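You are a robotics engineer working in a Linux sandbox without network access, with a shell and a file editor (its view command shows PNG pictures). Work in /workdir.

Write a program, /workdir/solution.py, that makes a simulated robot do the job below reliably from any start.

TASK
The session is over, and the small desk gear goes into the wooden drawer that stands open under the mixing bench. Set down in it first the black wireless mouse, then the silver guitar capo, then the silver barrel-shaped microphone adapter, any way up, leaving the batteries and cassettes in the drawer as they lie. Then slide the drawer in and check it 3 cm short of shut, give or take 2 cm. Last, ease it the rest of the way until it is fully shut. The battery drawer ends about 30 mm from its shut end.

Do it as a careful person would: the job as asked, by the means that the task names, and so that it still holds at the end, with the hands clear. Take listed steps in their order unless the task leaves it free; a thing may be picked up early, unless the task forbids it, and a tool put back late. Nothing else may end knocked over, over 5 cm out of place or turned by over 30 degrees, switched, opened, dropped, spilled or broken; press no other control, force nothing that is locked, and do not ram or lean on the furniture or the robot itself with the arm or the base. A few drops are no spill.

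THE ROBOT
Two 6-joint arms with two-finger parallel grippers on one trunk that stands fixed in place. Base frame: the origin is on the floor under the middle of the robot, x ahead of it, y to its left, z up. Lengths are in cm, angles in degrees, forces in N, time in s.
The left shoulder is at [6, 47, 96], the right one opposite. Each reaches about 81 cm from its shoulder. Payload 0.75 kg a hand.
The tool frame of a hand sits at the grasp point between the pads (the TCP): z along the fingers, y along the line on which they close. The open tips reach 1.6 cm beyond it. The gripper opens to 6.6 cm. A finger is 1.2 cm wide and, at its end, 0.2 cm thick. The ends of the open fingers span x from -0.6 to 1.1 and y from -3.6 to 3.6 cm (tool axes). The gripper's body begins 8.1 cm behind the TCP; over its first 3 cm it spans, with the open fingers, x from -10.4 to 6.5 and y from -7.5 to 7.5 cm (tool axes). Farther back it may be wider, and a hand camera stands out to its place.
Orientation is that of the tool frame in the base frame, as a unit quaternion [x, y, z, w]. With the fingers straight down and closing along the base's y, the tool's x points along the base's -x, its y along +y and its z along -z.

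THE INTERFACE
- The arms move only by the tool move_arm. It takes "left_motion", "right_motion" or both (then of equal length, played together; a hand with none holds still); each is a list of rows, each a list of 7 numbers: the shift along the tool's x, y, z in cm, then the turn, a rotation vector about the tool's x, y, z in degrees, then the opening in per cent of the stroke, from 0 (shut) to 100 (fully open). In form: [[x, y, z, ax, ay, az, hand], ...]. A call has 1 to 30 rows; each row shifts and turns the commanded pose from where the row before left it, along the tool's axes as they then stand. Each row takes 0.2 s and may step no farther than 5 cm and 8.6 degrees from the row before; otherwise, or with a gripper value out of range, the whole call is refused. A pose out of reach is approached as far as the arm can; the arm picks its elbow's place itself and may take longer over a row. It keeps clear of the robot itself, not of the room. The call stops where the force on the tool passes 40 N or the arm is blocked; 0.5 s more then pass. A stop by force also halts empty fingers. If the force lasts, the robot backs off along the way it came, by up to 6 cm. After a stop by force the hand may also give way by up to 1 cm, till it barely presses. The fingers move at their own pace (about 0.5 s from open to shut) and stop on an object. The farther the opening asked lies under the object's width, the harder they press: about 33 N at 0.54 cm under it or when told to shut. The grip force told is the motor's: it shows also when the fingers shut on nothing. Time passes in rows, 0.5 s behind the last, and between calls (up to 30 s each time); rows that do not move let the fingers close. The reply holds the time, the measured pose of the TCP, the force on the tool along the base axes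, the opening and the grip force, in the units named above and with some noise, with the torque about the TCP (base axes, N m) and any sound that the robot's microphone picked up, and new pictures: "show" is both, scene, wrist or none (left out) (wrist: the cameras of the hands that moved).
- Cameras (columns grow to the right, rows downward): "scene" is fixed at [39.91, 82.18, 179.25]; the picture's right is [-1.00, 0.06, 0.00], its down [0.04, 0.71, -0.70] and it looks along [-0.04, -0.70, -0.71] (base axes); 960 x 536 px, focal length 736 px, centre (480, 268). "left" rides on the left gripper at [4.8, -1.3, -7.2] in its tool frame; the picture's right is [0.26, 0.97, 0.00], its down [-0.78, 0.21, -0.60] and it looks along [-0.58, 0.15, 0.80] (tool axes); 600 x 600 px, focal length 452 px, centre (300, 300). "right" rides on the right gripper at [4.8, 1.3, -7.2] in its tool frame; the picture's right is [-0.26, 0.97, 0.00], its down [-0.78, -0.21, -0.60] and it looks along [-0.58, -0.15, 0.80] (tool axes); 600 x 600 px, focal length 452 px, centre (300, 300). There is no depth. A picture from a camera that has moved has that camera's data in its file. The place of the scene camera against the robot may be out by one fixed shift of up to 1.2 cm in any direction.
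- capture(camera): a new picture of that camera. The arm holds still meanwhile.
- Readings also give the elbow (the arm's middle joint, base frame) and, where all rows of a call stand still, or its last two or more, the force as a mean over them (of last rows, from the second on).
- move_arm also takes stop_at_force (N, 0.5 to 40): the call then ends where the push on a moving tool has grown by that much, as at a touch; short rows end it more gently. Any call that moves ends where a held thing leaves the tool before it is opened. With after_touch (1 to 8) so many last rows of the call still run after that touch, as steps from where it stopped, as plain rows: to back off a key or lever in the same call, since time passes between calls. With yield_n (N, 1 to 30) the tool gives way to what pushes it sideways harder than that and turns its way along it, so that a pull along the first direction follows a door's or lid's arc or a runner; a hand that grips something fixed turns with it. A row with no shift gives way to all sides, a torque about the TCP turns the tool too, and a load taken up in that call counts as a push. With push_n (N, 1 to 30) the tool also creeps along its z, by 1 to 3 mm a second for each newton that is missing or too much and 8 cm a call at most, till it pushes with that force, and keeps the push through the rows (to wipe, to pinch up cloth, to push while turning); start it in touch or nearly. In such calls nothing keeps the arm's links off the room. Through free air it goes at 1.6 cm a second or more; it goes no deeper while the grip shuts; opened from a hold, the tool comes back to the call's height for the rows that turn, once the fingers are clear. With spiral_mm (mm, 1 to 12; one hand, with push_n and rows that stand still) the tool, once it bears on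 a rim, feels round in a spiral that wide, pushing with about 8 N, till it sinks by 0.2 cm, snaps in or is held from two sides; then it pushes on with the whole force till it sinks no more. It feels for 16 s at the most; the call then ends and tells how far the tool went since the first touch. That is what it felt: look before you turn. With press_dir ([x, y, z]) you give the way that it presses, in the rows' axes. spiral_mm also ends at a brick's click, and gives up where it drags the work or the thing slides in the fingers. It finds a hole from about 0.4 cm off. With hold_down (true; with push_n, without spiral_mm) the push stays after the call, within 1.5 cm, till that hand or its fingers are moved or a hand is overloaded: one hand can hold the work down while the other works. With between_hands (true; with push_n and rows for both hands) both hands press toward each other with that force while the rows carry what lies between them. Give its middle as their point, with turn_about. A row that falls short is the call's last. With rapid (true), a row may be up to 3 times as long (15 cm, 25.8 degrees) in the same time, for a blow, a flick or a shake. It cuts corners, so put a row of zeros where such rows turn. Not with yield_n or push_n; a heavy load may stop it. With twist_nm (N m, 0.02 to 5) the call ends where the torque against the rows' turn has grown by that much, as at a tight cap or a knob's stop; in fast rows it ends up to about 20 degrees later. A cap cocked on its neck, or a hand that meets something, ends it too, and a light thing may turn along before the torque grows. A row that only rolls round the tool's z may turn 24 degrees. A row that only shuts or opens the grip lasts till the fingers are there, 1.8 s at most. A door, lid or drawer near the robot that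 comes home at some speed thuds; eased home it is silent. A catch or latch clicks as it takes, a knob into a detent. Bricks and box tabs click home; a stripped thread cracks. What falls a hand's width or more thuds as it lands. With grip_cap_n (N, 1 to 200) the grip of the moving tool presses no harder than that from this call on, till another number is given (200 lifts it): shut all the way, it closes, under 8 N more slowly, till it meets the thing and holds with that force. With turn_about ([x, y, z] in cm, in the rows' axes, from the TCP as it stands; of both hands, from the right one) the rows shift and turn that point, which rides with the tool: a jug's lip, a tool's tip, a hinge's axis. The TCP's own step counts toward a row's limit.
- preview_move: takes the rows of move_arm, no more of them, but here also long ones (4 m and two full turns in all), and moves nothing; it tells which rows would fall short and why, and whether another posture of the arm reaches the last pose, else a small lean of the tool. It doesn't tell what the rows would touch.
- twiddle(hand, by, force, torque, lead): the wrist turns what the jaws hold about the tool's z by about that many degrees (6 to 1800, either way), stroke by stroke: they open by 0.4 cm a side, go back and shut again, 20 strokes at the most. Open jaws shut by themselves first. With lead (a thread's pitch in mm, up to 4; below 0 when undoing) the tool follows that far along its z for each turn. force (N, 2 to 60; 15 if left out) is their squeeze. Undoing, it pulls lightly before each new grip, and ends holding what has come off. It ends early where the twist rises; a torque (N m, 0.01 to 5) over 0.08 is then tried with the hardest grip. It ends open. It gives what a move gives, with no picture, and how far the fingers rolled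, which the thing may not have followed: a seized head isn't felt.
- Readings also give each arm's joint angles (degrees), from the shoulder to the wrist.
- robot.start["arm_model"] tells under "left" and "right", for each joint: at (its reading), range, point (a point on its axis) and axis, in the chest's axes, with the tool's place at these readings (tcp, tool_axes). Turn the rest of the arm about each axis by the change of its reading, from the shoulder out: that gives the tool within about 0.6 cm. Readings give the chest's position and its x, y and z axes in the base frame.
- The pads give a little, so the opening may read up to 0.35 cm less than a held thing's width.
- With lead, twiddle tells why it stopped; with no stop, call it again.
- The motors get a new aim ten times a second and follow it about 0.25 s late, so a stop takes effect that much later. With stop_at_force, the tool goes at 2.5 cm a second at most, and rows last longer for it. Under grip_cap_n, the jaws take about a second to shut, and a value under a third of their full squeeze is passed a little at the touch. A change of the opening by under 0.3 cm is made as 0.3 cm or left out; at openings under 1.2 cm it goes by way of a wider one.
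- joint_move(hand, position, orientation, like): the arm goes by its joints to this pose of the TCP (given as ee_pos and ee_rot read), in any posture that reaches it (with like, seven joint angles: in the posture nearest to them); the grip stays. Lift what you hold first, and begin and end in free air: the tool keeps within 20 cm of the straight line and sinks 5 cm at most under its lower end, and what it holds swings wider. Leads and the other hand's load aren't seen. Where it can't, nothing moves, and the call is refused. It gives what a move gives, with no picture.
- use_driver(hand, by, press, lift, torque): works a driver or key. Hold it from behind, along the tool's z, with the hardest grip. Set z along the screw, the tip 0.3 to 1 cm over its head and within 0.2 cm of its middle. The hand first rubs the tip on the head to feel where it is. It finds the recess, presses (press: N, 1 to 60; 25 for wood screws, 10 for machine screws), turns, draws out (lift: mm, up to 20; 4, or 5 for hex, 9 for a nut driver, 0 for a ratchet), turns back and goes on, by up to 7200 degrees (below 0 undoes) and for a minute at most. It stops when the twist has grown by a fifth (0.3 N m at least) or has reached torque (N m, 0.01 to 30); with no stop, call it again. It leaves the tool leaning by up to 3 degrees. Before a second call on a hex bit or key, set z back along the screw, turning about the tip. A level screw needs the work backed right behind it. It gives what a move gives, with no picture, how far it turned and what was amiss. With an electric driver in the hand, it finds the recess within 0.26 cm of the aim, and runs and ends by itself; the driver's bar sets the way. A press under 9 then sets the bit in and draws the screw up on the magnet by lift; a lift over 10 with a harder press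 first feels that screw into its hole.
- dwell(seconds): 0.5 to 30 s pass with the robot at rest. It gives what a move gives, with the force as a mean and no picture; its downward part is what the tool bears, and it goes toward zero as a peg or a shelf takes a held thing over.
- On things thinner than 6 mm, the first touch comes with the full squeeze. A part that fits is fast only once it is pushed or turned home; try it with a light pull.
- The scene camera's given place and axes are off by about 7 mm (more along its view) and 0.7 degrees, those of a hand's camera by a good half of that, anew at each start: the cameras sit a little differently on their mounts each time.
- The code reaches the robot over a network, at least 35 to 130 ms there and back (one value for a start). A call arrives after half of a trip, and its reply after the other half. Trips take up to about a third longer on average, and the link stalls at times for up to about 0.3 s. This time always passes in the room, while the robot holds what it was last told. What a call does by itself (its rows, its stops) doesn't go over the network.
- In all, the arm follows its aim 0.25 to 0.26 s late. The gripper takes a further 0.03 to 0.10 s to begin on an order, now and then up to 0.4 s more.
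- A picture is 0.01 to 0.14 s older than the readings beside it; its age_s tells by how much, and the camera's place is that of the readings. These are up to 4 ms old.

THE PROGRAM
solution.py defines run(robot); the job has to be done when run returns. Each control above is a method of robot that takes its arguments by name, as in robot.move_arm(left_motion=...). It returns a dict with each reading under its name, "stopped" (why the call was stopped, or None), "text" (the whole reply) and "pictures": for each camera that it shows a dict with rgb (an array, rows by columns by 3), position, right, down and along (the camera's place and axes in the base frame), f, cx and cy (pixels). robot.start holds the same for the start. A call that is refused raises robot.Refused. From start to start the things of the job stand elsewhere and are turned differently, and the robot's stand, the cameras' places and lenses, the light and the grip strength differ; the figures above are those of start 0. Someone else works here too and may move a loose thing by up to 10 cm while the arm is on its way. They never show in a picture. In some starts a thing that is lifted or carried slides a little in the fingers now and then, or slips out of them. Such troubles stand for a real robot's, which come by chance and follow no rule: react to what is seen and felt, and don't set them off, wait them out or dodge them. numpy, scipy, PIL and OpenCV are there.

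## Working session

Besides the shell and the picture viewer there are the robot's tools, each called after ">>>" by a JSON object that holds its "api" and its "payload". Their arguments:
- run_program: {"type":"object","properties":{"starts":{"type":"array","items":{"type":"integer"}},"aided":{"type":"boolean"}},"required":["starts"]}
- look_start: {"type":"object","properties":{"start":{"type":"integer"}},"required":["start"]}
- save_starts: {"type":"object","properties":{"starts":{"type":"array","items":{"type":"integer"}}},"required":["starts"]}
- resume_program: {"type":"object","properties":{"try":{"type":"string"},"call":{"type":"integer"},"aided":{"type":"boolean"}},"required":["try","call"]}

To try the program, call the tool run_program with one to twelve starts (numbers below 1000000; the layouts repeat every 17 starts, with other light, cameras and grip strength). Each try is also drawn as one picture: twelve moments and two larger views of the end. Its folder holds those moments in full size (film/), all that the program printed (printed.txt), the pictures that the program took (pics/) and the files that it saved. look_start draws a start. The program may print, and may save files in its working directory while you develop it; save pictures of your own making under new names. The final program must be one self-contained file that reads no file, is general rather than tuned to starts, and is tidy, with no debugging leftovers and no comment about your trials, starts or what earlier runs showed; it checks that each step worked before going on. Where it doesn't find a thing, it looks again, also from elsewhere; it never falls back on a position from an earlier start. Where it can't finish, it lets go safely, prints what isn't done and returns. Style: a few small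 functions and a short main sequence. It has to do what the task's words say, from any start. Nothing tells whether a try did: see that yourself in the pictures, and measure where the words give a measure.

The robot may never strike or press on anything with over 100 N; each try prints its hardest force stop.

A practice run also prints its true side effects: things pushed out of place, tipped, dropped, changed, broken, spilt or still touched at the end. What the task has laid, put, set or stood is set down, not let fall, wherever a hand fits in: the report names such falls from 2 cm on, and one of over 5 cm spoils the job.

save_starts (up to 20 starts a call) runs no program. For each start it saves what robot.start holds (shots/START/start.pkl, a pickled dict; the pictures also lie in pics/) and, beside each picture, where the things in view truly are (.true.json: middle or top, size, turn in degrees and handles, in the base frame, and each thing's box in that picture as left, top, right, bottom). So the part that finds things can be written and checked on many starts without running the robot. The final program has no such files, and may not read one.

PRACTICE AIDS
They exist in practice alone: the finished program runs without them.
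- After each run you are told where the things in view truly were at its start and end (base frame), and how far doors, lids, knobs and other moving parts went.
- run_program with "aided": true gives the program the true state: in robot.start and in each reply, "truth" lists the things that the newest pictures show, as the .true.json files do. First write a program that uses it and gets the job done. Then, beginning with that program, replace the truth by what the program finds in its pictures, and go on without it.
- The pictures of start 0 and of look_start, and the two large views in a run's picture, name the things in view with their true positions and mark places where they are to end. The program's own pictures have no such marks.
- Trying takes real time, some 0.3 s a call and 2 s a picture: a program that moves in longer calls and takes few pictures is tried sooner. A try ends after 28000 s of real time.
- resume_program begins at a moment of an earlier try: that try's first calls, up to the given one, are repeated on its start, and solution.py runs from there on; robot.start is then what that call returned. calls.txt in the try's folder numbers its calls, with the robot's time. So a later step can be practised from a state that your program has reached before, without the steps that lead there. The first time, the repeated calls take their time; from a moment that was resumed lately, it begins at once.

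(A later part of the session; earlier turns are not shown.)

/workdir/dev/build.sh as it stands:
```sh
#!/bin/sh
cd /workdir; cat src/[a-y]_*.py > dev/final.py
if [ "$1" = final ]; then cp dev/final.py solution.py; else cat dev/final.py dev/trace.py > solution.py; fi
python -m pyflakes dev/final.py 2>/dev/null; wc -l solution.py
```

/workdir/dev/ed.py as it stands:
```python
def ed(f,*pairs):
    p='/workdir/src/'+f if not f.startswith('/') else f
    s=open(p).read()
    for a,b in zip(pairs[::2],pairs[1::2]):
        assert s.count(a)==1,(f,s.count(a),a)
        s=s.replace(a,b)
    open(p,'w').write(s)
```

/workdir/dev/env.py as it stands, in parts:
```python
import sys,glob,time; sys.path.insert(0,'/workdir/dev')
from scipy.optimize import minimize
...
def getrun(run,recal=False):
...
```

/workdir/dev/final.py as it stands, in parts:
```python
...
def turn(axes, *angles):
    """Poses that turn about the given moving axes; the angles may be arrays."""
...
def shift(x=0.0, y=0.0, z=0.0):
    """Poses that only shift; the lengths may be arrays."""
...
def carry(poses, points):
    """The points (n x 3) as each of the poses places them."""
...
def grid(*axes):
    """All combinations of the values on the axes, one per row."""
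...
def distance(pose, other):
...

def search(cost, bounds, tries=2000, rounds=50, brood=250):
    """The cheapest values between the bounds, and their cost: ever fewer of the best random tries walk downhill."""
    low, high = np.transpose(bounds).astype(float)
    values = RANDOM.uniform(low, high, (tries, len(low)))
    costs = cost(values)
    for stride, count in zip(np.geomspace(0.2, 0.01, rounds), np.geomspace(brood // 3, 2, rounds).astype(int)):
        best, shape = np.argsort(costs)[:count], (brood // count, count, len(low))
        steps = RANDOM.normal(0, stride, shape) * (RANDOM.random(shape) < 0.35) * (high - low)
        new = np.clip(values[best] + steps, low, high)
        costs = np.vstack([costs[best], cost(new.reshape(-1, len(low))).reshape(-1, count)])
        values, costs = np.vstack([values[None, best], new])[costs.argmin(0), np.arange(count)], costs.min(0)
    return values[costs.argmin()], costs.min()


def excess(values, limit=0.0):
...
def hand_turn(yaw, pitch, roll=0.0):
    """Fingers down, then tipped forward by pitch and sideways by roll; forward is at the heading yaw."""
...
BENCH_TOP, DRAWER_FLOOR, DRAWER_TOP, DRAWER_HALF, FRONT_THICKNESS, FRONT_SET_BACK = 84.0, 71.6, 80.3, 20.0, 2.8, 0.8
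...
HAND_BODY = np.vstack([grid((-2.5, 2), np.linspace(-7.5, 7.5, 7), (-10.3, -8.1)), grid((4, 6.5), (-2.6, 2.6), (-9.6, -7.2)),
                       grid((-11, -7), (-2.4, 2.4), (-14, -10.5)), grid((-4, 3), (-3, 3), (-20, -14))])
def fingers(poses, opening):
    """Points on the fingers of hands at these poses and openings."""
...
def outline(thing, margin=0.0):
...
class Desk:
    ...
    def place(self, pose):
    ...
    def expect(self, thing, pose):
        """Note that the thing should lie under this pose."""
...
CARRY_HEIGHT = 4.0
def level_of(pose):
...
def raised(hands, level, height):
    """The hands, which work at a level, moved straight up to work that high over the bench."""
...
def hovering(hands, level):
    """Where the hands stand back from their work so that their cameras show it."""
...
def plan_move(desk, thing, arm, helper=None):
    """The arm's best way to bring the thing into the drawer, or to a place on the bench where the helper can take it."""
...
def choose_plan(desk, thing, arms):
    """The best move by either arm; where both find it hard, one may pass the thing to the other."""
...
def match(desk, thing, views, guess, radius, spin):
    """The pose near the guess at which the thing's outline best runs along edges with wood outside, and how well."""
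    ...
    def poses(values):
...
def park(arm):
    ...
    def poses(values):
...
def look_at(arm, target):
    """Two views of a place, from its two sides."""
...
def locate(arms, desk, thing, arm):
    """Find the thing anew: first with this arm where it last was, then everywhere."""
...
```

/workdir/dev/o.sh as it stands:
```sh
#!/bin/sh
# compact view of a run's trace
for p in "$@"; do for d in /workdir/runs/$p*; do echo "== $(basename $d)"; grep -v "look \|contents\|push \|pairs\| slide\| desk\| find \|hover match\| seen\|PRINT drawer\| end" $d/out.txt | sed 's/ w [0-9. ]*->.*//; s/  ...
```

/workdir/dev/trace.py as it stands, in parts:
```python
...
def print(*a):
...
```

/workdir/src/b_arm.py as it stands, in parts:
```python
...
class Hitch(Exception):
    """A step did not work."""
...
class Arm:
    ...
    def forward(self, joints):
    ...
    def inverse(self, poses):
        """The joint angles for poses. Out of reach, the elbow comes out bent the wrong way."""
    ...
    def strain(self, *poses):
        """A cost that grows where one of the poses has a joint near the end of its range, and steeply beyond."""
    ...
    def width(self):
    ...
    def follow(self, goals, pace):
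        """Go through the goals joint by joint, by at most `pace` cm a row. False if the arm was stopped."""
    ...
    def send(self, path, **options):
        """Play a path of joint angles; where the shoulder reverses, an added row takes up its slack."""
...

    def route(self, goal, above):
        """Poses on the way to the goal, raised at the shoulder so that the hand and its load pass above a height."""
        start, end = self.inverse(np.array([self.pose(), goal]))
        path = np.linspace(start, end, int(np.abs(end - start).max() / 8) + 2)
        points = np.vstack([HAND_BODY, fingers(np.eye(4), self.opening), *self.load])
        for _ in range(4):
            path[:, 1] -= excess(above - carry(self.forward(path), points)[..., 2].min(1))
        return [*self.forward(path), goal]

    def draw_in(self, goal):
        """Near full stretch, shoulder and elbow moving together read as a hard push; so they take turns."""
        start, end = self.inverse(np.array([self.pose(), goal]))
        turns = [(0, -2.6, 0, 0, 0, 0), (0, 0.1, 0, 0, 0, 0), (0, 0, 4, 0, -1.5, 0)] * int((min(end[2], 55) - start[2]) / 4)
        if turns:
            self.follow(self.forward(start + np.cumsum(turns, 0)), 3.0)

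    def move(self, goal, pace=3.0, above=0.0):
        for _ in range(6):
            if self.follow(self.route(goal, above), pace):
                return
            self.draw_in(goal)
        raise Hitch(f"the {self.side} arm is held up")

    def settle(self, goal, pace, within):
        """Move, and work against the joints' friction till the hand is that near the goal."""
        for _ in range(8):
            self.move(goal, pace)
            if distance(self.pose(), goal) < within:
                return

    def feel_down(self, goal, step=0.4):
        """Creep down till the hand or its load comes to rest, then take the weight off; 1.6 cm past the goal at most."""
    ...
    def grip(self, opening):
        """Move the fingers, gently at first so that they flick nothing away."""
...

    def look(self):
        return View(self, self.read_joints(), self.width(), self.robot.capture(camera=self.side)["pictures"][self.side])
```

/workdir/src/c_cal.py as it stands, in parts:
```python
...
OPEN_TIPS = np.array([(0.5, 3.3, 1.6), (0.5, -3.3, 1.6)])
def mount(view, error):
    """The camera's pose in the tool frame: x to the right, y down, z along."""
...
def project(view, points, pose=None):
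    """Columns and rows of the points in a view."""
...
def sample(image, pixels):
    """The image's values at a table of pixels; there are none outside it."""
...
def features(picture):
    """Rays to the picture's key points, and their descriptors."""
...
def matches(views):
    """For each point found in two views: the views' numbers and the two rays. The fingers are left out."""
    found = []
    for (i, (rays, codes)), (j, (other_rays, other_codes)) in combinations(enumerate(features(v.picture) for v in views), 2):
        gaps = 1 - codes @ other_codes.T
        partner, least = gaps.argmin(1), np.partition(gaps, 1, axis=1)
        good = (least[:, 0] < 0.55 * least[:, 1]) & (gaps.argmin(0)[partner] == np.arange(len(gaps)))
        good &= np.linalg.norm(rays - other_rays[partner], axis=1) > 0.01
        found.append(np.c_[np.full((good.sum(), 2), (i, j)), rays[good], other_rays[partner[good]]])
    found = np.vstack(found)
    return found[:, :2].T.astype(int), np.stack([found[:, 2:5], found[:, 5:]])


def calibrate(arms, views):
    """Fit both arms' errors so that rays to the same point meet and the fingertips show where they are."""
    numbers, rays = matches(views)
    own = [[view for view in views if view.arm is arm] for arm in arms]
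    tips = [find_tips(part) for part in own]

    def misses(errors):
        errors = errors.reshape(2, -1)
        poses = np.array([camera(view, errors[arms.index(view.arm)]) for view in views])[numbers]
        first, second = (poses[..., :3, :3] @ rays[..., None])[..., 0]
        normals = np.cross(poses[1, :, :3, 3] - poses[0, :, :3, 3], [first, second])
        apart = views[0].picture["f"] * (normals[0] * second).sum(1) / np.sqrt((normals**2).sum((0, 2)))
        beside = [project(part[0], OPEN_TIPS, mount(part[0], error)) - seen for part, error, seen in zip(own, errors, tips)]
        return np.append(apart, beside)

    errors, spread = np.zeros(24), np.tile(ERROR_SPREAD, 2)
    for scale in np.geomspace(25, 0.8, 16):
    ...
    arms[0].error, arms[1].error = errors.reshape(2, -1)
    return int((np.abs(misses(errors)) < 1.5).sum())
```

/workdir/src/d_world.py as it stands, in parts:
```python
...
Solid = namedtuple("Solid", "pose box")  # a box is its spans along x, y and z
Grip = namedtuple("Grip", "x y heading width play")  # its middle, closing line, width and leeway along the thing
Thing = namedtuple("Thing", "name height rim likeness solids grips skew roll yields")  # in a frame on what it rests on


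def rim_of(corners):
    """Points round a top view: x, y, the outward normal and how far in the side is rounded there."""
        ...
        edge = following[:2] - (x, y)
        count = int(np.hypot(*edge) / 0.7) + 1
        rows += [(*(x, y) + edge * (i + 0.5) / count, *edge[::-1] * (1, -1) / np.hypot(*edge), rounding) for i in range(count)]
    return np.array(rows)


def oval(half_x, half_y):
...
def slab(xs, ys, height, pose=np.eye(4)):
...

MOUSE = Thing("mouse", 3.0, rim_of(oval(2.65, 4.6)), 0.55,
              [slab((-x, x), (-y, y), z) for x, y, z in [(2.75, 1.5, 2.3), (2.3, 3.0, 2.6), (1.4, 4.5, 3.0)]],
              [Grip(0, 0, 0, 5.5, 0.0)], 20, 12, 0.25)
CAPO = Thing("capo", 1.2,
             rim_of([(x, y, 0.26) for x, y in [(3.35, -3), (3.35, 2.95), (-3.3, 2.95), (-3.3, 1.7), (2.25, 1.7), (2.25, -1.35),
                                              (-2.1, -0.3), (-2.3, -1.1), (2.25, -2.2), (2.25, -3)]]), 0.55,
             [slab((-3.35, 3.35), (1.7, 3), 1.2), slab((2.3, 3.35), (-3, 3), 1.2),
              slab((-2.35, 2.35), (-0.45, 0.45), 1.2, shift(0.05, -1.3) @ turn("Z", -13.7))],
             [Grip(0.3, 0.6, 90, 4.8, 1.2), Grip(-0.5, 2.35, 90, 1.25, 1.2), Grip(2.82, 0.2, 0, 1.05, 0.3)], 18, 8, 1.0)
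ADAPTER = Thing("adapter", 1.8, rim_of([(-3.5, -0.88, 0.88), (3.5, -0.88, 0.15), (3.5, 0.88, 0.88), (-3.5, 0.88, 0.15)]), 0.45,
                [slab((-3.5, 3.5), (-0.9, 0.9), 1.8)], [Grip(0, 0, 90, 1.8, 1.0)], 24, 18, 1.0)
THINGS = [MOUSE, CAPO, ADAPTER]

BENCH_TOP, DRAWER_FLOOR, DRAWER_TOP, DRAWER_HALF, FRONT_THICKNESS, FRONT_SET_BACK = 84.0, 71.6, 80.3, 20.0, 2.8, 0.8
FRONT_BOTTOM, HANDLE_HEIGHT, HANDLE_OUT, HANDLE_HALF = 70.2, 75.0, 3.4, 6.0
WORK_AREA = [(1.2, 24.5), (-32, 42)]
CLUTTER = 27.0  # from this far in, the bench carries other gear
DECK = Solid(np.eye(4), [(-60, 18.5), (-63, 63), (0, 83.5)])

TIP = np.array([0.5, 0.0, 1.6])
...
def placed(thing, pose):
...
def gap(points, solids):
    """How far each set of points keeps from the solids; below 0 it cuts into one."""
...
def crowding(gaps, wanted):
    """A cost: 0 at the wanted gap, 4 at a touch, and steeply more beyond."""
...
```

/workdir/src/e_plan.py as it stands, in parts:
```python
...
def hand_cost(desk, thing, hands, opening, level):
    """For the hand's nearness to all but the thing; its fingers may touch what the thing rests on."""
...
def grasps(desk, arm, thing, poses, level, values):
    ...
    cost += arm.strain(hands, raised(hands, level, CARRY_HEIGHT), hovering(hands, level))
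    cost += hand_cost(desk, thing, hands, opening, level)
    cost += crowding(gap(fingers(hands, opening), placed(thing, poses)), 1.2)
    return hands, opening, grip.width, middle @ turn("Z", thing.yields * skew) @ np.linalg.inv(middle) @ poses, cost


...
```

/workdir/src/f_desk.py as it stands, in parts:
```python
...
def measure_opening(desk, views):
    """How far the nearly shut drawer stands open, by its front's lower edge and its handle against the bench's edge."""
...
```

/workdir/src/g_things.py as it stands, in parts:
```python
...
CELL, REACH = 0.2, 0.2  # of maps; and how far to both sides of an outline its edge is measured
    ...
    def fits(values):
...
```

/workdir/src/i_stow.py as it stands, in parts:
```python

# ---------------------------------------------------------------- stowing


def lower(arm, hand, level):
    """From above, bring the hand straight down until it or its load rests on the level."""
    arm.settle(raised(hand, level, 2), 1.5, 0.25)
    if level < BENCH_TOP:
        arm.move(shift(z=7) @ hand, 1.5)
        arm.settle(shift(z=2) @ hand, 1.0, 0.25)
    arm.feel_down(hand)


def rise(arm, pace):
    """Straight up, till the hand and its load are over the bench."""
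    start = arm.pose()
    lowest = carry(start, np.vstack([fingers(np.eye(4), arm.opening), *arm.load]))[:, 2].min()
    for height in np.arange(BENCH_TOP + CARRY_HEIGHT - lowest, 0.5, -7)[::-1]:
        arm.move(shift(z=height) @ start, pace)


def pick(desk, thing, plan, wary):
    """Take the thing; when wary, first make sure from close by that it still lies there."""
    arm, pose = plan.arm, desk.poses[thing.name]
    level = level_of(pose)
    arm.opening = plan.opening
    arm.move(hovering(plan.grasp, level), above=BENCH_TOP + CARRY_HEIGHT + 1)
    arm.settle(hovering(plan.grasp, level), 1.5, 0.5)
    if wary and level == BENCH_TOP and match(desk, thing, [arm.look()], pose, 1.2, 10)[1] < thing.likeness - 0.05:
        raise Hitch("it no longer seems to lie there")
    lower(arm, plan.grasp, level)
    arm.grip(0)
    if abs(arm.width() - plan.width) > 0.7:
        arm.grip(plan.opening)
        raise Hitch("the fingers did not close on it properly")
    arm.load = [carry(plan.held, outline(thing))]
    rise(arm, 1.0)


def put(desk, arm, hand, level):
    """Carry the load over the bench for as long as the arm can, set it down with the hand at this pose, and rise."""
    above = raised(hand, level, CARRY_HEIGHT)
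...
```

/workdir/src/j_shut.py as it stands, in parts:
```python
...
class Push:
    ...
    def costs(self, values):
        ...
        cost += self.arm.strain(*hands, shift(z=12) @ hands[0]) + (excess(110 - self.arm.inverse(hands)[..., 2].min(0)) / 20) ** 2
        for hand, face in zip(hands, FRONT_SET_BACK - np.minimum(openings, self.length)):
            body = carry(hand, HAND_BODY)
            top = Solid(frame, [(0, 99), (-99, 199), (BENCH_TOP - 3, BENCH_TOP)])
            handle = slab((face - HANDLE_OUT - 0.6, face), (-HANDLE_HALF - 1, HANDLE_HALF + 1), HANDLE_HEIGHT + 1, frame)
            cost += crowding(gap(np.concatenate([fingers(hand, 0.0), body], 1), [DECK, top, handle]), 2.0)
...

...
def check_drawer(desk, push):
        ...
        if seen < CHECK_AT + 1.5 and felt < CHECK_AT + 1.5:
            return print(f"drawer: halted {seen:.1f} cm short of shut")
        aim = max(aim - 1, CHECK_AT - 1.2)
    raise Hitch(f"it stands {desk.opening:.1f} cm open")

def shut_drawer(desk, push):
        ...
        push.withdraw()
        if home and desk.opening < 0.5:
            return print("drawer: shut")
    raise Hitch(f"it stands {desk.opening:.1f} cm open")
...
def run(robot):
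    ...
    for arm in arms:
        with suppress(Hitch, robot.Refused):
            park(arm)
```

```bash
cd /workdir; W=100 dev/o.sh 012_start18; for s in 17 21 24 29 32; do echo "$s: $(grep -h ' feel' runs/012_start$s/out.txt | sed 's/.*feel *\[//; s/\].*//' | awk '{printf "%.1f/%.1f ", sqrt($1*$1+$2*$2),$3}') | $(grep -h ' width' runs/012_start$s/out.txt | awk '{printf "%s ",$4}') | $(grep -h 'HEARD\| home\| seen' runs/012_start$s/out.txt | cut -c10- | tr -s ' \n' ' ')"; done
```

```text
== 012_start18
 47 131 mouse left cost 5.6 [16. 44. -8.]
 63 155 feel [ 0.07 -0.03 -0.29] [ 7.3 -2.7 -0.3] w 6.59
 65 158 width 5.45 32.3
 67 162 STOP stopped in row 10 (l the force on the tool passed its limit at 40 N (the re bend 40.2
 68 164 STOP stopped in row 6 (le the force on the tool passed its limit at 40 N (the rea bend 40.8
 69 166 STOP stopped in row 8 (le the force on the tool passed its limit at 40 N (the rea bend 41.0
 70 167 STOP stopped in row 5 (le the force on the tool passed its limit at 40 N (the rea bend 41.6
 71 168 STOP stopped in row 4 (le the force on the tool passed its limit at 40 N (the rea bend 41.9
 72 170 STOP stopped in row 7 (le the force on the tool passed its limit at 40 N (the rea bend 42.1
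 72 170 PRINT mouse: the left arm is held up
 85 187 feel [-0.11 0.02 -0.1 ] [-23. 9.3 0.2] w 5.33
 93 205 mouse left cost 5.2 [12. 45. -6.]
114 233 feel [ 0.07 -0.06 -0.41] [ 24.3 -11.5 1.5] w 6.53
116 236 width 5.51 31.6
118 239 STOP stopped in row 4 (le the force on the tool passed its limit at 40 N (the rea bend 41.5
119 241 STOP stopped in row 7 (le the force on the tool passed its limit at 40 N (the rea bend 42.6
120 242 STOP stopped in row 7 (le the force on the tool passed its limit at 40 N (the rea bend 43.7
121 247 STOP stopped in row 17 (l the force on the tool passed its limit at 40 N (the re bend 44.3
139 268 feel [ 0.03 -0.14 -0.78] [ 5.6 -8.2 -4.6] w 5.47
152 298 capo left cost 6.1 [-8. 34. -0.]
172 323 feel [ 0.08 0.05 -0.33] [ 18. -16.2 -1.1] w 6.59
174 327 width 4.55 32.5
193 354 feel [ 0.07 0.02 -0.62] [ 19.2 -17.1 -1.5] w 4.5
209 395 adapter right cost 3.1 [46. 28. 1.]
225 416 feel [ 0.17 0.06 -0.26] [ 7.5 1.5 -0.2] w 5.0
227 421 width 1.66 28.6
252 453 feel [-0.08 -0.1 -0.82] [-1.2 -2.2 -0.4] w 1.66
302 569 STOP stopped in row 2 (le the force on the tool passed its limit at 40 N (the rea bend 96.1
302 569 home True -0.12 [-1.7 -0.6 -0.7]
17: 0.1/-0.1 0.2/-0.1 0.2/-0.1 0.2/-1.1 0.0/-0.2 0.2/-0.6  | 5.34 1.09 1.64  |  seen 2.4 home True -0.01 [-4.1 -1.5 3.3] seen -0.0 
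21: 0.2/0.2 0.1/0.1 0.2/0.1 0.3/-0.3 0.2/0.2 0.5/0.4 0.1/0.2 0.6/-0.0  | 5.46 5.45 1.1 1.66  |  seen 3.0 home True -0.08 [-26.3 -17.4 13.3] seen -0.1 
24: 0.1/-0.3 0.0/-0.6 0.1/-0.2 0.3/-0.8 0.1/-0.3 0.1/-1.7 0.2/-0.3 0.1/-0.5  | 5.29 5.65 1.08 1.66  |  seen 3.0 home True -0.24 [-2.9 -2.4 1.9] seen -0.1 
29: 0.1/-0.3 0.2/-0.3 0.1/-0.2 0.1/-0.5 0.1/-0.0 0.5/-0.6 0.2/-0.1 0.2/-1.0  | 5.62 5.5 1.09 1.68  |  seen 3.0 home True -0.14 [-29.2 -10.3 14.5] seen -0.1 
32: 0.1/-0.0 0.1/-0.2 0.2/-0.0 0.0/-0.0 0.3/-0.1 0.0/0.1 0.2/-0.9 0.2/0.2 0.2/-0.6  | 5.44 5.46 5.25 1.09 1.66  |  seen 3.0 home True 0.01 [-29.2 -11.7 17.4] seen -0.0 
```

```bash
cd /workdir && cp -r src /workdir/dev/src_012 && cat > /tmp/e4.py <<'EOF'
import sys,re; sys.path.insert(0,'/workdir/dev')
from ed import ed
s=open('/workdir/src/b_arm.py').read()
a=s.index('    def draw_in('); b=s.index('    def settle(')
s=s[:a]+'''    def draw_in(self, goal):
        """Near full stretch, shoulder and elbow moving together read as a hard push; so they take turns."""
        start, end = self.inverse(np.array([self.pose(), goal]))
        turns = [(0, -2.6, 0, 0, 0, 0), (0, 0.1, 0, 0, 0, 0), (0, 0, 4.7, 0, -1.5, 0), (0, 0, -0.7, 0, 0, 0)]
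        count = int((min(end[2], 52) - start[2]) / 4)
        if count > 0:
            self.follow(self.forward(start + np.cumsum(turns * count, 0)), 3.0)

    def move(self, goal, pace=3.0, above=0.0):
        """Go to the goal, passing above a height if one is given."""
        for attempt in range(6):
            if above or attempt:
                self.draw_in(goal)
            if self.follow(self.route(goal, above), pace):
                return
        raise Hitch(f"the {self.side} arm is held up")

'''+s[b:]
open('/workdir/src/b_arm.py','w').write(s)
open('/workdir/src/i_stow.py','w').write('''

# ---------------------------------------------------------------- stowing


def lower(arm, hand, level):
    """From above, bring the hand straight down until it or its load rests on the level."""
    arm.settle(raised(hand, level, 2), 1.5, 0.25)
    if level < BENCH_TOP:
        arm.move(shift(z=7) @ hand, 1.5)
        arm.settle(shift(z=2) @ hand, 1.0, 0.25)
    arm.feel_down(hand)


def rise(arm, pace):
    """Bring the hand and its load over the bench: straight out of the drawer, then by the shoulder alone."""
    start = arm.pose()
    for height in np.arange(BENCH_TOP - arm.lowest(start), 3, -6)[::-1]:
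        arm.move(shift(z=height) @ start, pace)
    arm.move(arm.route(arm.pose(), BENCH_TOP + CARRY_HEIGHT - 0.5)[0], pace)


def pick(desk, thing, plan, wary):
    """Take the thing; when wary, first make sure from close by that it still lies there."""
    arm, pose = plan.arm, desk.poses[thing.name]
    level = level_of(pose)
    arm.opening = plan.opening
    arm.move(hovering(plan.grasp, level), above=BENCH_TOP + CARRY_HEIGHT + 1)
    arm.settle(hovering(plan.grasp, level), 1.5, 0.5)
    if wary and level == BENCH_TOP and match(desk, thing, [arm.look()], pose, 1.2, 10)[1] < thing.likeness - 0.05:
        raise Hitch("it no longer seems to lie there")
    lower(arm, plan.grasp, level)
    arm.grip(0)
    if abs(arm.width() - plan.width) > 0.7:
        arm.grip(plan.opening)
        raise Hitch("the fingers did not close on it properly")
    arm.load = [carry(plan.held, outline(thing))]
    rise(arm, 1.0)


def put(desk, arm, hand, level):
    """Carry the load over the bench for as long as the arm can, then set it down with the hand at this pose."""
    above = raised(hand, level, CARRY_HEIGHT)
    if level < BENCH_TOP:
        ways = shift(*np.outer(desk.frame[:3, 0], np.arange(max(4 - desk.place(hand)[0], 1)))) @ above
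        arm.move(ways[arm.strain(ways) < arm.strain(above) + 0.5][-1], 2.0, BENCH_TOP + CARRY_HEIGHT - 0.5)
    arm.move(above, 2.0, BENCH_TOP + CARRY_HEIGHT - 0.5)
    lower(arm, hand, level)
    arm.let_go()


def transfer(desk, thing, plan, wary):
    """Carry out a plan, and note where the thing is then to be expected. False if something came between."""
    arm, level, done = plan.arm, level_of(desk.poses[thing.name]), False
    try:
        pick(desk, thing, plan, wary)
        put(desk, arm, plan.release, BENCH_TOP if plan.helper else DRAWER_FLOOR)
        desk.expect(thing, plan.release @ plan.held)
        done = True
    except Hitch as hitch:
        print(f"{thing.name}: {hitch}; looking again")
        if isinstance(hitch, Slip):
            desk.expect(thing, arm.pose() @ plan.held)
        elif arm.load:
            with suppress(Slip):
                put(desk, arm, plan.grasp, level)
    rise(arm, 1.5)
    return done


def stow(arms, desk, thing):
    """Set the thing down in the drawer, trying again where it was moved, missed or lost on the way."""
    missed_at = None
    for _ in range(12):
        plan, expected = choose_plan(desk, thing, arms), desk.poses[thing.name]
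        park(arms[1 - arms.index(plan.arm)])
        seen = locate(arms, desk, thing, plan.arm)
        pose = desk.poses[thing.name]
        if distance(pose, expected) > 3:
            continue
        plan = plan_move(desk, thing, plan.arm, plan.helper)
        if level_of(pose) == DRAWER_FLOOR and (not seen or plan.cost > 15):
            print(f"{thing.name}: not set down; it fell over the drawer and cannot be taken up again")
            return
        if not seen or plan.cost > 40:
            raise Hitch(f"the {thing.name} is {'out of reach' if seen else 'not to be seen'}")
        if not transfer(desk, thing, plan, wary=missed_at is None or distance(pose, missed_at) > 1.5):
            missed_at = pose
        elif not plan.helper:
            seen = locate(arms, desk, thing, plan.arm)
            if level_of(desk.poses[thing.name]) == DRAWER_FLOOR:
                print(f"{thing.name}: set down in the drawer" + ("" if seen else ", but not seen there"))
                return
    raise Hitch(f"the {thing.name} could not be brought into the drawer")


def stand_down(arm):
    """Set down whatever the hand still holds right below it, and draw the arm back."""
    with suppress(Hitch, arm.robot.Refused):
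        if arm.load:
            arm.feel_down(shift(z=-20) @ arm.pose())
            arm.let_go()
            rise(arm, 1.5)
        park(arm)
''')
ed('b_arm.py','''    def route(self''','''    def lowest(self, poses):
        """The height of the lowest point of the hand and its load, at these poses."""
        return carry(poses, np.vstack([HAND_BODY, fingers(np.eye(4), self.opening), *self.load]))[..., 2].min(-1)

    def route(self''',
'''        points = np.vstack([HAND_BODY, fingers(np.eye(4), self.opening), *self.load])
''','',
'carry(self.forward(path), points)[..., 2].min(1))','self.lowest(self.forward(path)))',
'''    def look(self):''','''    def let_go(self):
        self.grip(self.width() + 1.2)

    def look(self):''')
ed('j_shut.py','''        with suppress(Hitch, robot.Refused):
            park(arm)''','''        stand_down(arm)''',
'''            return print(f"drawer: halted {seen:.1f} cm short of shut")''','''            print(f"drawer: halted {seen:.1f} cm short of shut")
            return''',
'''        if home and desk.opening < 0.5:
            return print("drawer: shut")''','''        if home and desk.opening < 0.25:
            print("drawer: shut")
            return''')
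s=open('/workdir/src/j_shut.py').read().replace('f"it stands','f"the drawer stands'); open('/workdir/src/j_shut.py','w').write(s)
EOF
python /tmp/e4.py && dev/build.sh && awk 'length>120{print FILENAME":"FNR": "$0}' src/*.py
```

```text
1125 solution.py
src/b_arm.py:87:         return self.send(np.linspace(joints, joints + np.linalg.solve((tips[1:] - tips[0]).T, offset) @ np.eye(3, 6), 3))
src/b_arm.py:151:         """Creep down till the hand or its load comes to rest, then take the weight off; 1.6 cm past the goal at most."""
src/c_cal.py:70:     for (i, (rays, codes)), (j, (other_rays, other_codes)) in combinations(enumerate(features(v.picture) for v in views), 2):
src/c_cal.py:92:         beside = [project(part[0], OPEN_TIPS, mount(part[0], error)) - seen for part, error, seen in zip(own, errors, tips)]
src/d_world.py:14:         rows += [(*(x, y) + edge * (i + 0.5) / count, *edge[::-1] * (1, -1) / np.hypot(*edge), rounding) for i in range(count)]
src/d_world.py:20:     x, y = (half * np.sign(wave) * np.abs(wave) ** 0.84 for half, wave in ((half_x, np.cos(angles)), (half_y, np.sin(angles))))
src/d_world.py:32:              rim_of([(x, y, 0.26) for x, y in [(3.35, -3), (3.35, 2.95), (-3.3, 2.95), (-3.3, 1.7), (2.25, 1.7), (2.25, -1.35),
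src/d_world.py:37: ADAPTER = Thing("adapter", 1.8, rim_of([(-3.5, -0.88, 0.88), (3.5, -0.88, 0.15), (3.5, 0.88, 0.88), (-3.5, 0.88, 0.15)]), 0.45,
src/d_world.py:51: HAND_BODY = np.vstack([grid((-2.5, 2), np.linspace(-7.5, 7.5, 7), (-10.3, -8.1)), grid((4, 6.5), (-2.6, 2.6), (-9.6, -7.2)),
src/d_world.py:109:         rim, top = (points + (eye - points) * (z - points[..., 2:]) / (eye[2] - points[..., 2:]) for z in (DRAWER_TOP, BENCH_TOP))
src/e_plan.py:28:     return crowding(gap(fingers(hands, opening), others), 1.5) + crowding(gap(carry(hands, HAND_BODY), others + [rest]), 2.0)
src/e_plan.py:42:     cost = (skew / thing.skew) ** 2 + (roll / thing.roll) ** 2 + (pitch / 45) ** 2 + 0.3 * along**2 + crowding(bite, 0.6)
src/e_plan.py:66:     """The arm's best way to bring the thing into the drawer, or to a place on the bench where the helper can take it."""
src/f_desk.py:41:     fronts = [(DRAWER_TOP - lower, 0, front + back, -half - 3, half + 3) for lower, back in ((0, 0), (0, 2), (0.9, 2.8))]
src/g_things.py:29:         maps.append(np.ptp(sliding_window_view(np.pad(plan, [(1, 1), (1, 1), (0, 0)], "edge"), (3, 3), (0, 1)), axis=(3, 4)))
src/g_things.py:79:             outer, inner = (sample(image, project(view, points + side * normals, back @ eye)) for side in (REACH, -REACH))
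src/g_things.py:84:     values = search(lambda values: 4 * values[:, 2] ** 2 - np.nansum(fits(values) - 0.2, 1), bounds, int(600 * radius), 25, 120)[0]
src/j_shut.py:13:         self.values, self.cost = search(self.costs, [(-18, 18), (74, 78), (-60, 60), (5, 70), (-60, 60), (20, 70)], 1000, 25)
src/j_shut.py:20:         return self.desk.frame @ shift(FRONT_SET_BACK - openings, side, height) @ hand_turn(yaw, pitch) @ shift(z=-TIP[2])
src/j_shut.py:26:         cost += self.arm.strain(*hands, shift(z=12) @ hands[0]) + (excess(110 - self.arm.inverse(hands)[..., 2].min(0)) / 20) ** 2
src/j_shut.py:30:             handle = slab((face - HANDLE_OUT - 0.6, face), (-HANDLE_HALF - 1, HANDLE_HALF + 1), HANDLE_HEIGHT + 1, frame)
src/j_shut.py:68:         self.desk.opening = measure_opening(self.desk, look_at(self.arm, carry(self.desk.frame, [(-3, 0, DRAWER_TOP)])[0]))
src/j_shut.py:106:     to_do = [f"setting the {thing.name} down in the drawer" for thing in THINGS] + ["checking the drawer", "shutting it"]
```

```bash
cd /workdir && cat > /tmp/e5.py <<'EOF'
import sys; sys.path.insert(0,'/workdir/dev')
from ed import ed
ed('b_arm.py',
'''        return self.send(np.linspace(joints, joints + np.linalg.solve((tips[1:] - tips[0]).T, offset) @ np.eye(3, 6), 3))''',
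'''        change = np.linalg.solve((tips[1:] - tips[0]).T, offset)
        return self.send(np.linspace(joints, joints + np.append(change, (0, 0, 0)), 3))''',
'"""Creep down till the hand or its load comes to rest, then take the weight off; 1.6 cm past the goal at most."""',
'"""Creep down till the hand or its load comes to rest, a little past the goal at most; then ease off."""')
ed('c_cal.py',
'''    found = []
    for (i, (rays, codes)), (j, (other_rays, other_codes)) in combinations(enumerate(features(v.picture) for v in views), 2):''',
'''    found, keys = [], [features(view.picture) for view in views]
    for (i, (rays, codes)), (j, (other_rays, other_codes)) in combinations(enumerate(keys), 2):''',
'''        beside = [project(part[0], OPEN_TIPS, mount(part[0], error)) - seen for part, error, seen in zip(own, errors, tips)]
        return np.append(apart, beside)''',
'''        told_tips = [project(part[0], OPEN_TIPS, mount(part[0], error)) for part, error in zip(own, errors)]
        return np.append(apart, np.subtract(told_tips, tips))''',
'''    return int((np.abs(misses(errors)) < 1.5).sum())
''','')
ed('d_world.py',
'''        count = int(np.hypot(*edge) / 0.7) + 1
        rows += [(*(x, y) + edge * (i + 0.5) / count, *edge[::-1] * (1, -1) / np.hypot(*edge), rounding) for i in range(count)]''',
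'''        count, normal = int(np.hypot(*edge) / 0.7) + 1, edge[::-1] * (1, -1) / np.hypot(*edge)
        rows += [(*(x, y) + edge * (i + 0.5) / count, *normal, rounding) for i in range(count)]''',
'''    x, y = (half * np.sign(wave) * np.abs(wave) ** 0.84 for half, wave in ((half_x, np.cos(angles)), (half_y, np.sin(angles))))
    return np.c_[x, y, 0.7 * np.hypot(x, y)]''',
'''    circle = np.c_[np.cos(angles), np.sin(angles)]
    corners = np.sign(circle) * np.abs(circle) ** 0.84 * (half_x, half_y)
    return np.c_[corners, 0.7 * np.hypot(*corners.T)]''',
'''HAND_BODY = np.vstack([grid((-2.5, 2), np.linspace(-7.5, 7.5, 7), (-10.3, -8.1)), grid((4, 6.5), (-2.6, 2.6), (-9.6, -7.2)),
                       grid((-11, -7), (-2.4, 2.4), (-14, -10.5)), grid((-4, 3), (-3, 3), (-20, -14))])''',
'''HAND_BODY = np.vstack([grid((-2.5, 2), np.linspace(-7.5, 7.5, 7), (-10.3, -8.1)), grid((-4, 3), (-3, 3), (-20, -14)),
                       grid((4, 6.5), (-2.6, 2.6), (-9.6, -7.2)), grid((-11, -7), (-2.4, 2.4), (-14, -10.5))])''',
'''        rim, top = (points + (eye - points) * (z - points[..., 2:]) / (eye[2] - points[..., 2:]) for z in (DRAWER_TOP, BENCH_TOP))''',
'''        upward = (eye - points) / (eye - points)[..., 2:]
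        rim, top = (points + upward * (z - points[..., 2:]) for z in (DRAWER_TOP, BENCH_TOP))''')
s=open('/workdir/src/d_world.py').read()
a=s.index('MOUSE = Thing('); b=s.index('THINGS = ')
s=s[:a]+'''MOUSE = Thing(
    "mouse", height=3.0, likeness=0.55, skew=20, roll=12, yields=0.25,
    rim=rim_of(oval(2.65, 4.6)),
    solids=[slab((-x, x), (-y, y), z) for x, y, z in [(2.75, 1.5, 2.3), (2.3, 3.0, 2.6), (1.4, 4.5, 3.0)]],
    grips=[Grip(0, 0, 0, 5.5, 0.0)])
CAPO = Thing(
    "capo", height=1.2, likeness=0.55, skew=18, roll=8, yields=1.0,
    rim=rim_of([(x, y, 0.26) for x, y in [(3.35, -3), (3.35, 2.95), (-3.3, 2.95), (-3.3, 1.7), (2.25, 1.7),
                                          (2.25, -1.35), (-2.1, -0.3), (-2.3, -1.1), (2.25, -2.2), (2.25, -3)]]),
    solids=[slab((-3.35, 3.35), (1.7, 3), 1.2), slab((2.3, 3.35), (-3, 3), 1.2),
            slab((-2.35, 2.35), (-0.45, 0.45), 1.2, shift(0.05, -1.3) @ turn("Z", -13.7))],
    grips=[Grip(0.3, 0.6, 90, 4.8, 1.2), Grip(-0.5, 2.35, 90, 1.25, 1.2), Grip(2.82, 0.2, 0, 1.05, 0.3)])
ADAPTER = Thing(
    "adapter", height=1.8, likeness=0.45, skew=24, roll=18, yields=1.0,
    rim=rim_of([(-3.5, -0.88, 0.88), (3.5, -0.88, 0.15), (3.5, 0.88, 0.88), (-3.5, 0.88, 0.15)]),
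    solids=[slab((-3.5, 3.5), (-0.9, 0.9), 1.8)],
    grips=[Grip(0, 0, 90, 1.8, 1.0)])
'''+s[b:]
s=s.replace('''Thing = namedtuple("Thing", "name height rim likeness solids grips skew roll yields")  # in a frame on what it rests on
''','''# A thing's frame lies on what it rests on. likeness: the least match that counts as seeing it; skew and roll: how far
# the fingers may well be off square; yields: the share of that skew by which it turns as they shut.
Thing = namedtuple("Thing", "name height likeness skew roll yields rim solids grips")
''')
open('/workdir/src/d_world.py','w').write(s)
ed('e_plan.py',
'''    return crowding(gap(fingers(hands, opening), others), 1.5) + crowding(gap(carry(hands, HAND_BODY), others + [rest]), 2.0)''',
'''    cost = crowding(gap(fingers(hands, opening), others), 1.5)
    return cost + crowding(gap(carry(hands, HAND_BODY), others + [rest]), 2.0)''',
''' + 0.3 * along**2 + crowding(bite, 0.6)
''',''' + 0.3 * along**2
''',
'''    cost += hand_cost(desk, thing, hands, opening, level)
    cost += crowding(gap(fingers(hands, opening), placed(thing, poses)), 1.2)''','''    cost += hand_cost(desk, thing, hands, opening, level)
    cost += crowding(gap(fingers(hands, opening), placed(thing, poses)), 1.2) + crowding(bite, 0.6)''',
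'''or to a place on the bench where the helper can take it.''','''or to where on the bench the helper can take it.''')
ed('f_desk.py',
'''    fronts = [(DRAWER_TOP - lower, 0, front + back, -half - 3, half + 3) for lower, back in ((0, 0), (0, 2), (0.9, 2.8))]''',
'''    fronts = [(DRAWER_TOP - below, 0, front + back, -half - 3, half + 3)
              for below, back in ((0, 0), (0, 2), (0.9, FRONT_THICKNESS))]''')
ed('g_things.py',
'''        maps.append(np.ptp(sliding_window_view(np.pad(plan, [(1, 1), (1, 1), (0, 0)], "edge"), (3, 3), (0, 1)), axis=(3, 4)))''',
'''        around = sliding_window_view(np.pad(plan, [(1, 1), (1, 1), (0, 0)], "edge"), (3, 3), (0, 1))
        maps.append(np.ptp(around, axis=(3, 4)))''',
'''            outer, inner = (sample(image, project(view, points + side * normals, back @ eye)) for side in (REACH, -REACH))
            parts.append(np.tanh((outer - inner)[..., 0] / 0.2) / 2 + np.tanh(np.abs(outer - inner)[..., 2] / 0.3) / 2)
        return np.hstack(parts)
''','''            outer, inner = (project(view, points + side * normals, back @ eye) for side in (REACH, -REACH))
            edge = sample(image, outer) - sample(image, inner)
            parts.append(np.tanh(edge[..., 0] / 0.2) / 2 + np.tanh(np.abs(edge[..., 2]) / 0.3) / 2)
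        return np.hstack(parts)

    def cost(values):
        return 4 * values[:, 2] ** 2 - np.nansum(fits(values) - 0.2, 1)
''',
'''search(lambda values: 4 * values[:, 2] ** 2 - np.nansum(fits(values) - 0.2, 1), bounds,''','search(cost, bounds,')
ed('j_shut.py',
'''        self.values, self.cost = search(self.costs, [(-18, 18), (74, 78), (-60, 60), (5, 70), (-60, 60), (20, 70)], 1000, 25)''',
'''        bounds = [(-18, 18), (74, 78), (-60, 60), (5, 70), (-60, 60), (20, 70)]
        self.values, self.cost = search(self.costs, bounds, 1000, 25)''',
'''        return self.desk.frame @ shift(FRONT_SET_BACK - openings, side, height) @ hand_turn(yaw, pitch) @ shift(z=-TIP[2])''',
'''        spots = self.desk.frame @ shift(FRONT_SET_BACK - openings, side, height)
        return spots @ hand_turn(yaw, pitch) @ shift(z=-TIP[2])''',
''' + (excess(110 - self.arm.inverse(hands)[..., 2].min(0)) / 20) ** 2''','''
        cost += (excess(110 - self.arm.inverse(hands)[..., 2].min(0)) / 20) ** 2''',
'''            handle = slab((face - HANDLE_OUT - 0.6, face), (-HANDLE_HALF - 1, HANDLE_HALF + 1), HANDLE_HEIGHT + 1, frame)''',
'''            handle = slab((face - HANDLE_OUT - 0.6, face), (-half, half), HANDLE_HEIGHT + 1, frame)''',
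'''            top = Solid(frame, [(0, 99), (-99, 199), (BENCH_TOP - 3, BENCH_TOP)])
''','',
'''        for hand, face in zip(''','''        top, half = Solid(frame, [(0, 99), (-99, 199), (BENCH_TOP - 3, BENCH_TOP)]), HANDLE_HALF + 1
        for hand, face in zip(''',
'''        self.desk.opening = measure_opening(self.desk, look_at(self.arm, carry(self.desk.frame, [(-3, 0, DRAWER_TOP)])[0]))''',
'''        views = look_at(self.arm, carry(self.desk.frame, [(-3, 0, DRAWER_TOP)])[0])
        self.desk.opening = measure_opening(self.desk, views)''',
'''    to_do = [f"setting the {thing.name} down in the drawer" for thing in THINGS] + ["checking the drawer", "shutting it"]''',
'''    to_do = [f"stowing the {thing.name}" for thing in THINGS] + ["checking the drawer", "shutting the drawer"]''')
EOF
python /tmp/e5.py && dev/build.sh && awk 'length>120{print FILENAME":"FNR": "$0}' src/*.py; python dev/s1.py | tail -4; python dev/s8.py 012_start21; python - <<'EOF'
import sys; sys.path.insert(0,'/workdir/dev')
from env import *
arms,views,V,fr=getrun('012_start21'); e=np.array([a.error for a in arms]); calibrate(arms,views[:16]); print(np.abs(e-[a.error for a in arms]).max())
EOF
```

```text
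1146 solution.py
adapter [ 68.6 -13.8  84. ] -110.66995083209561
left 2.3023020974489934 [11.7 77.1  0.   5.   0.  61.2] 0.46538686752319336
right 2.6261333681928196 [-15.8  77.1   0.    5.    0.   61.7] 0.9094715118408203
1.9396065221182341 3.8953373432159424
21 m 0.81/0.48 c 0.63/0.36 a 0.61/0.00 m 0.78/0.00 m 0.76/0.16 m_0.59/0.32 c 0.79/0.19 c_0.82/0.00 a 0.58/0.33 a_0.65/0.53
7.39111549741267e-11
```

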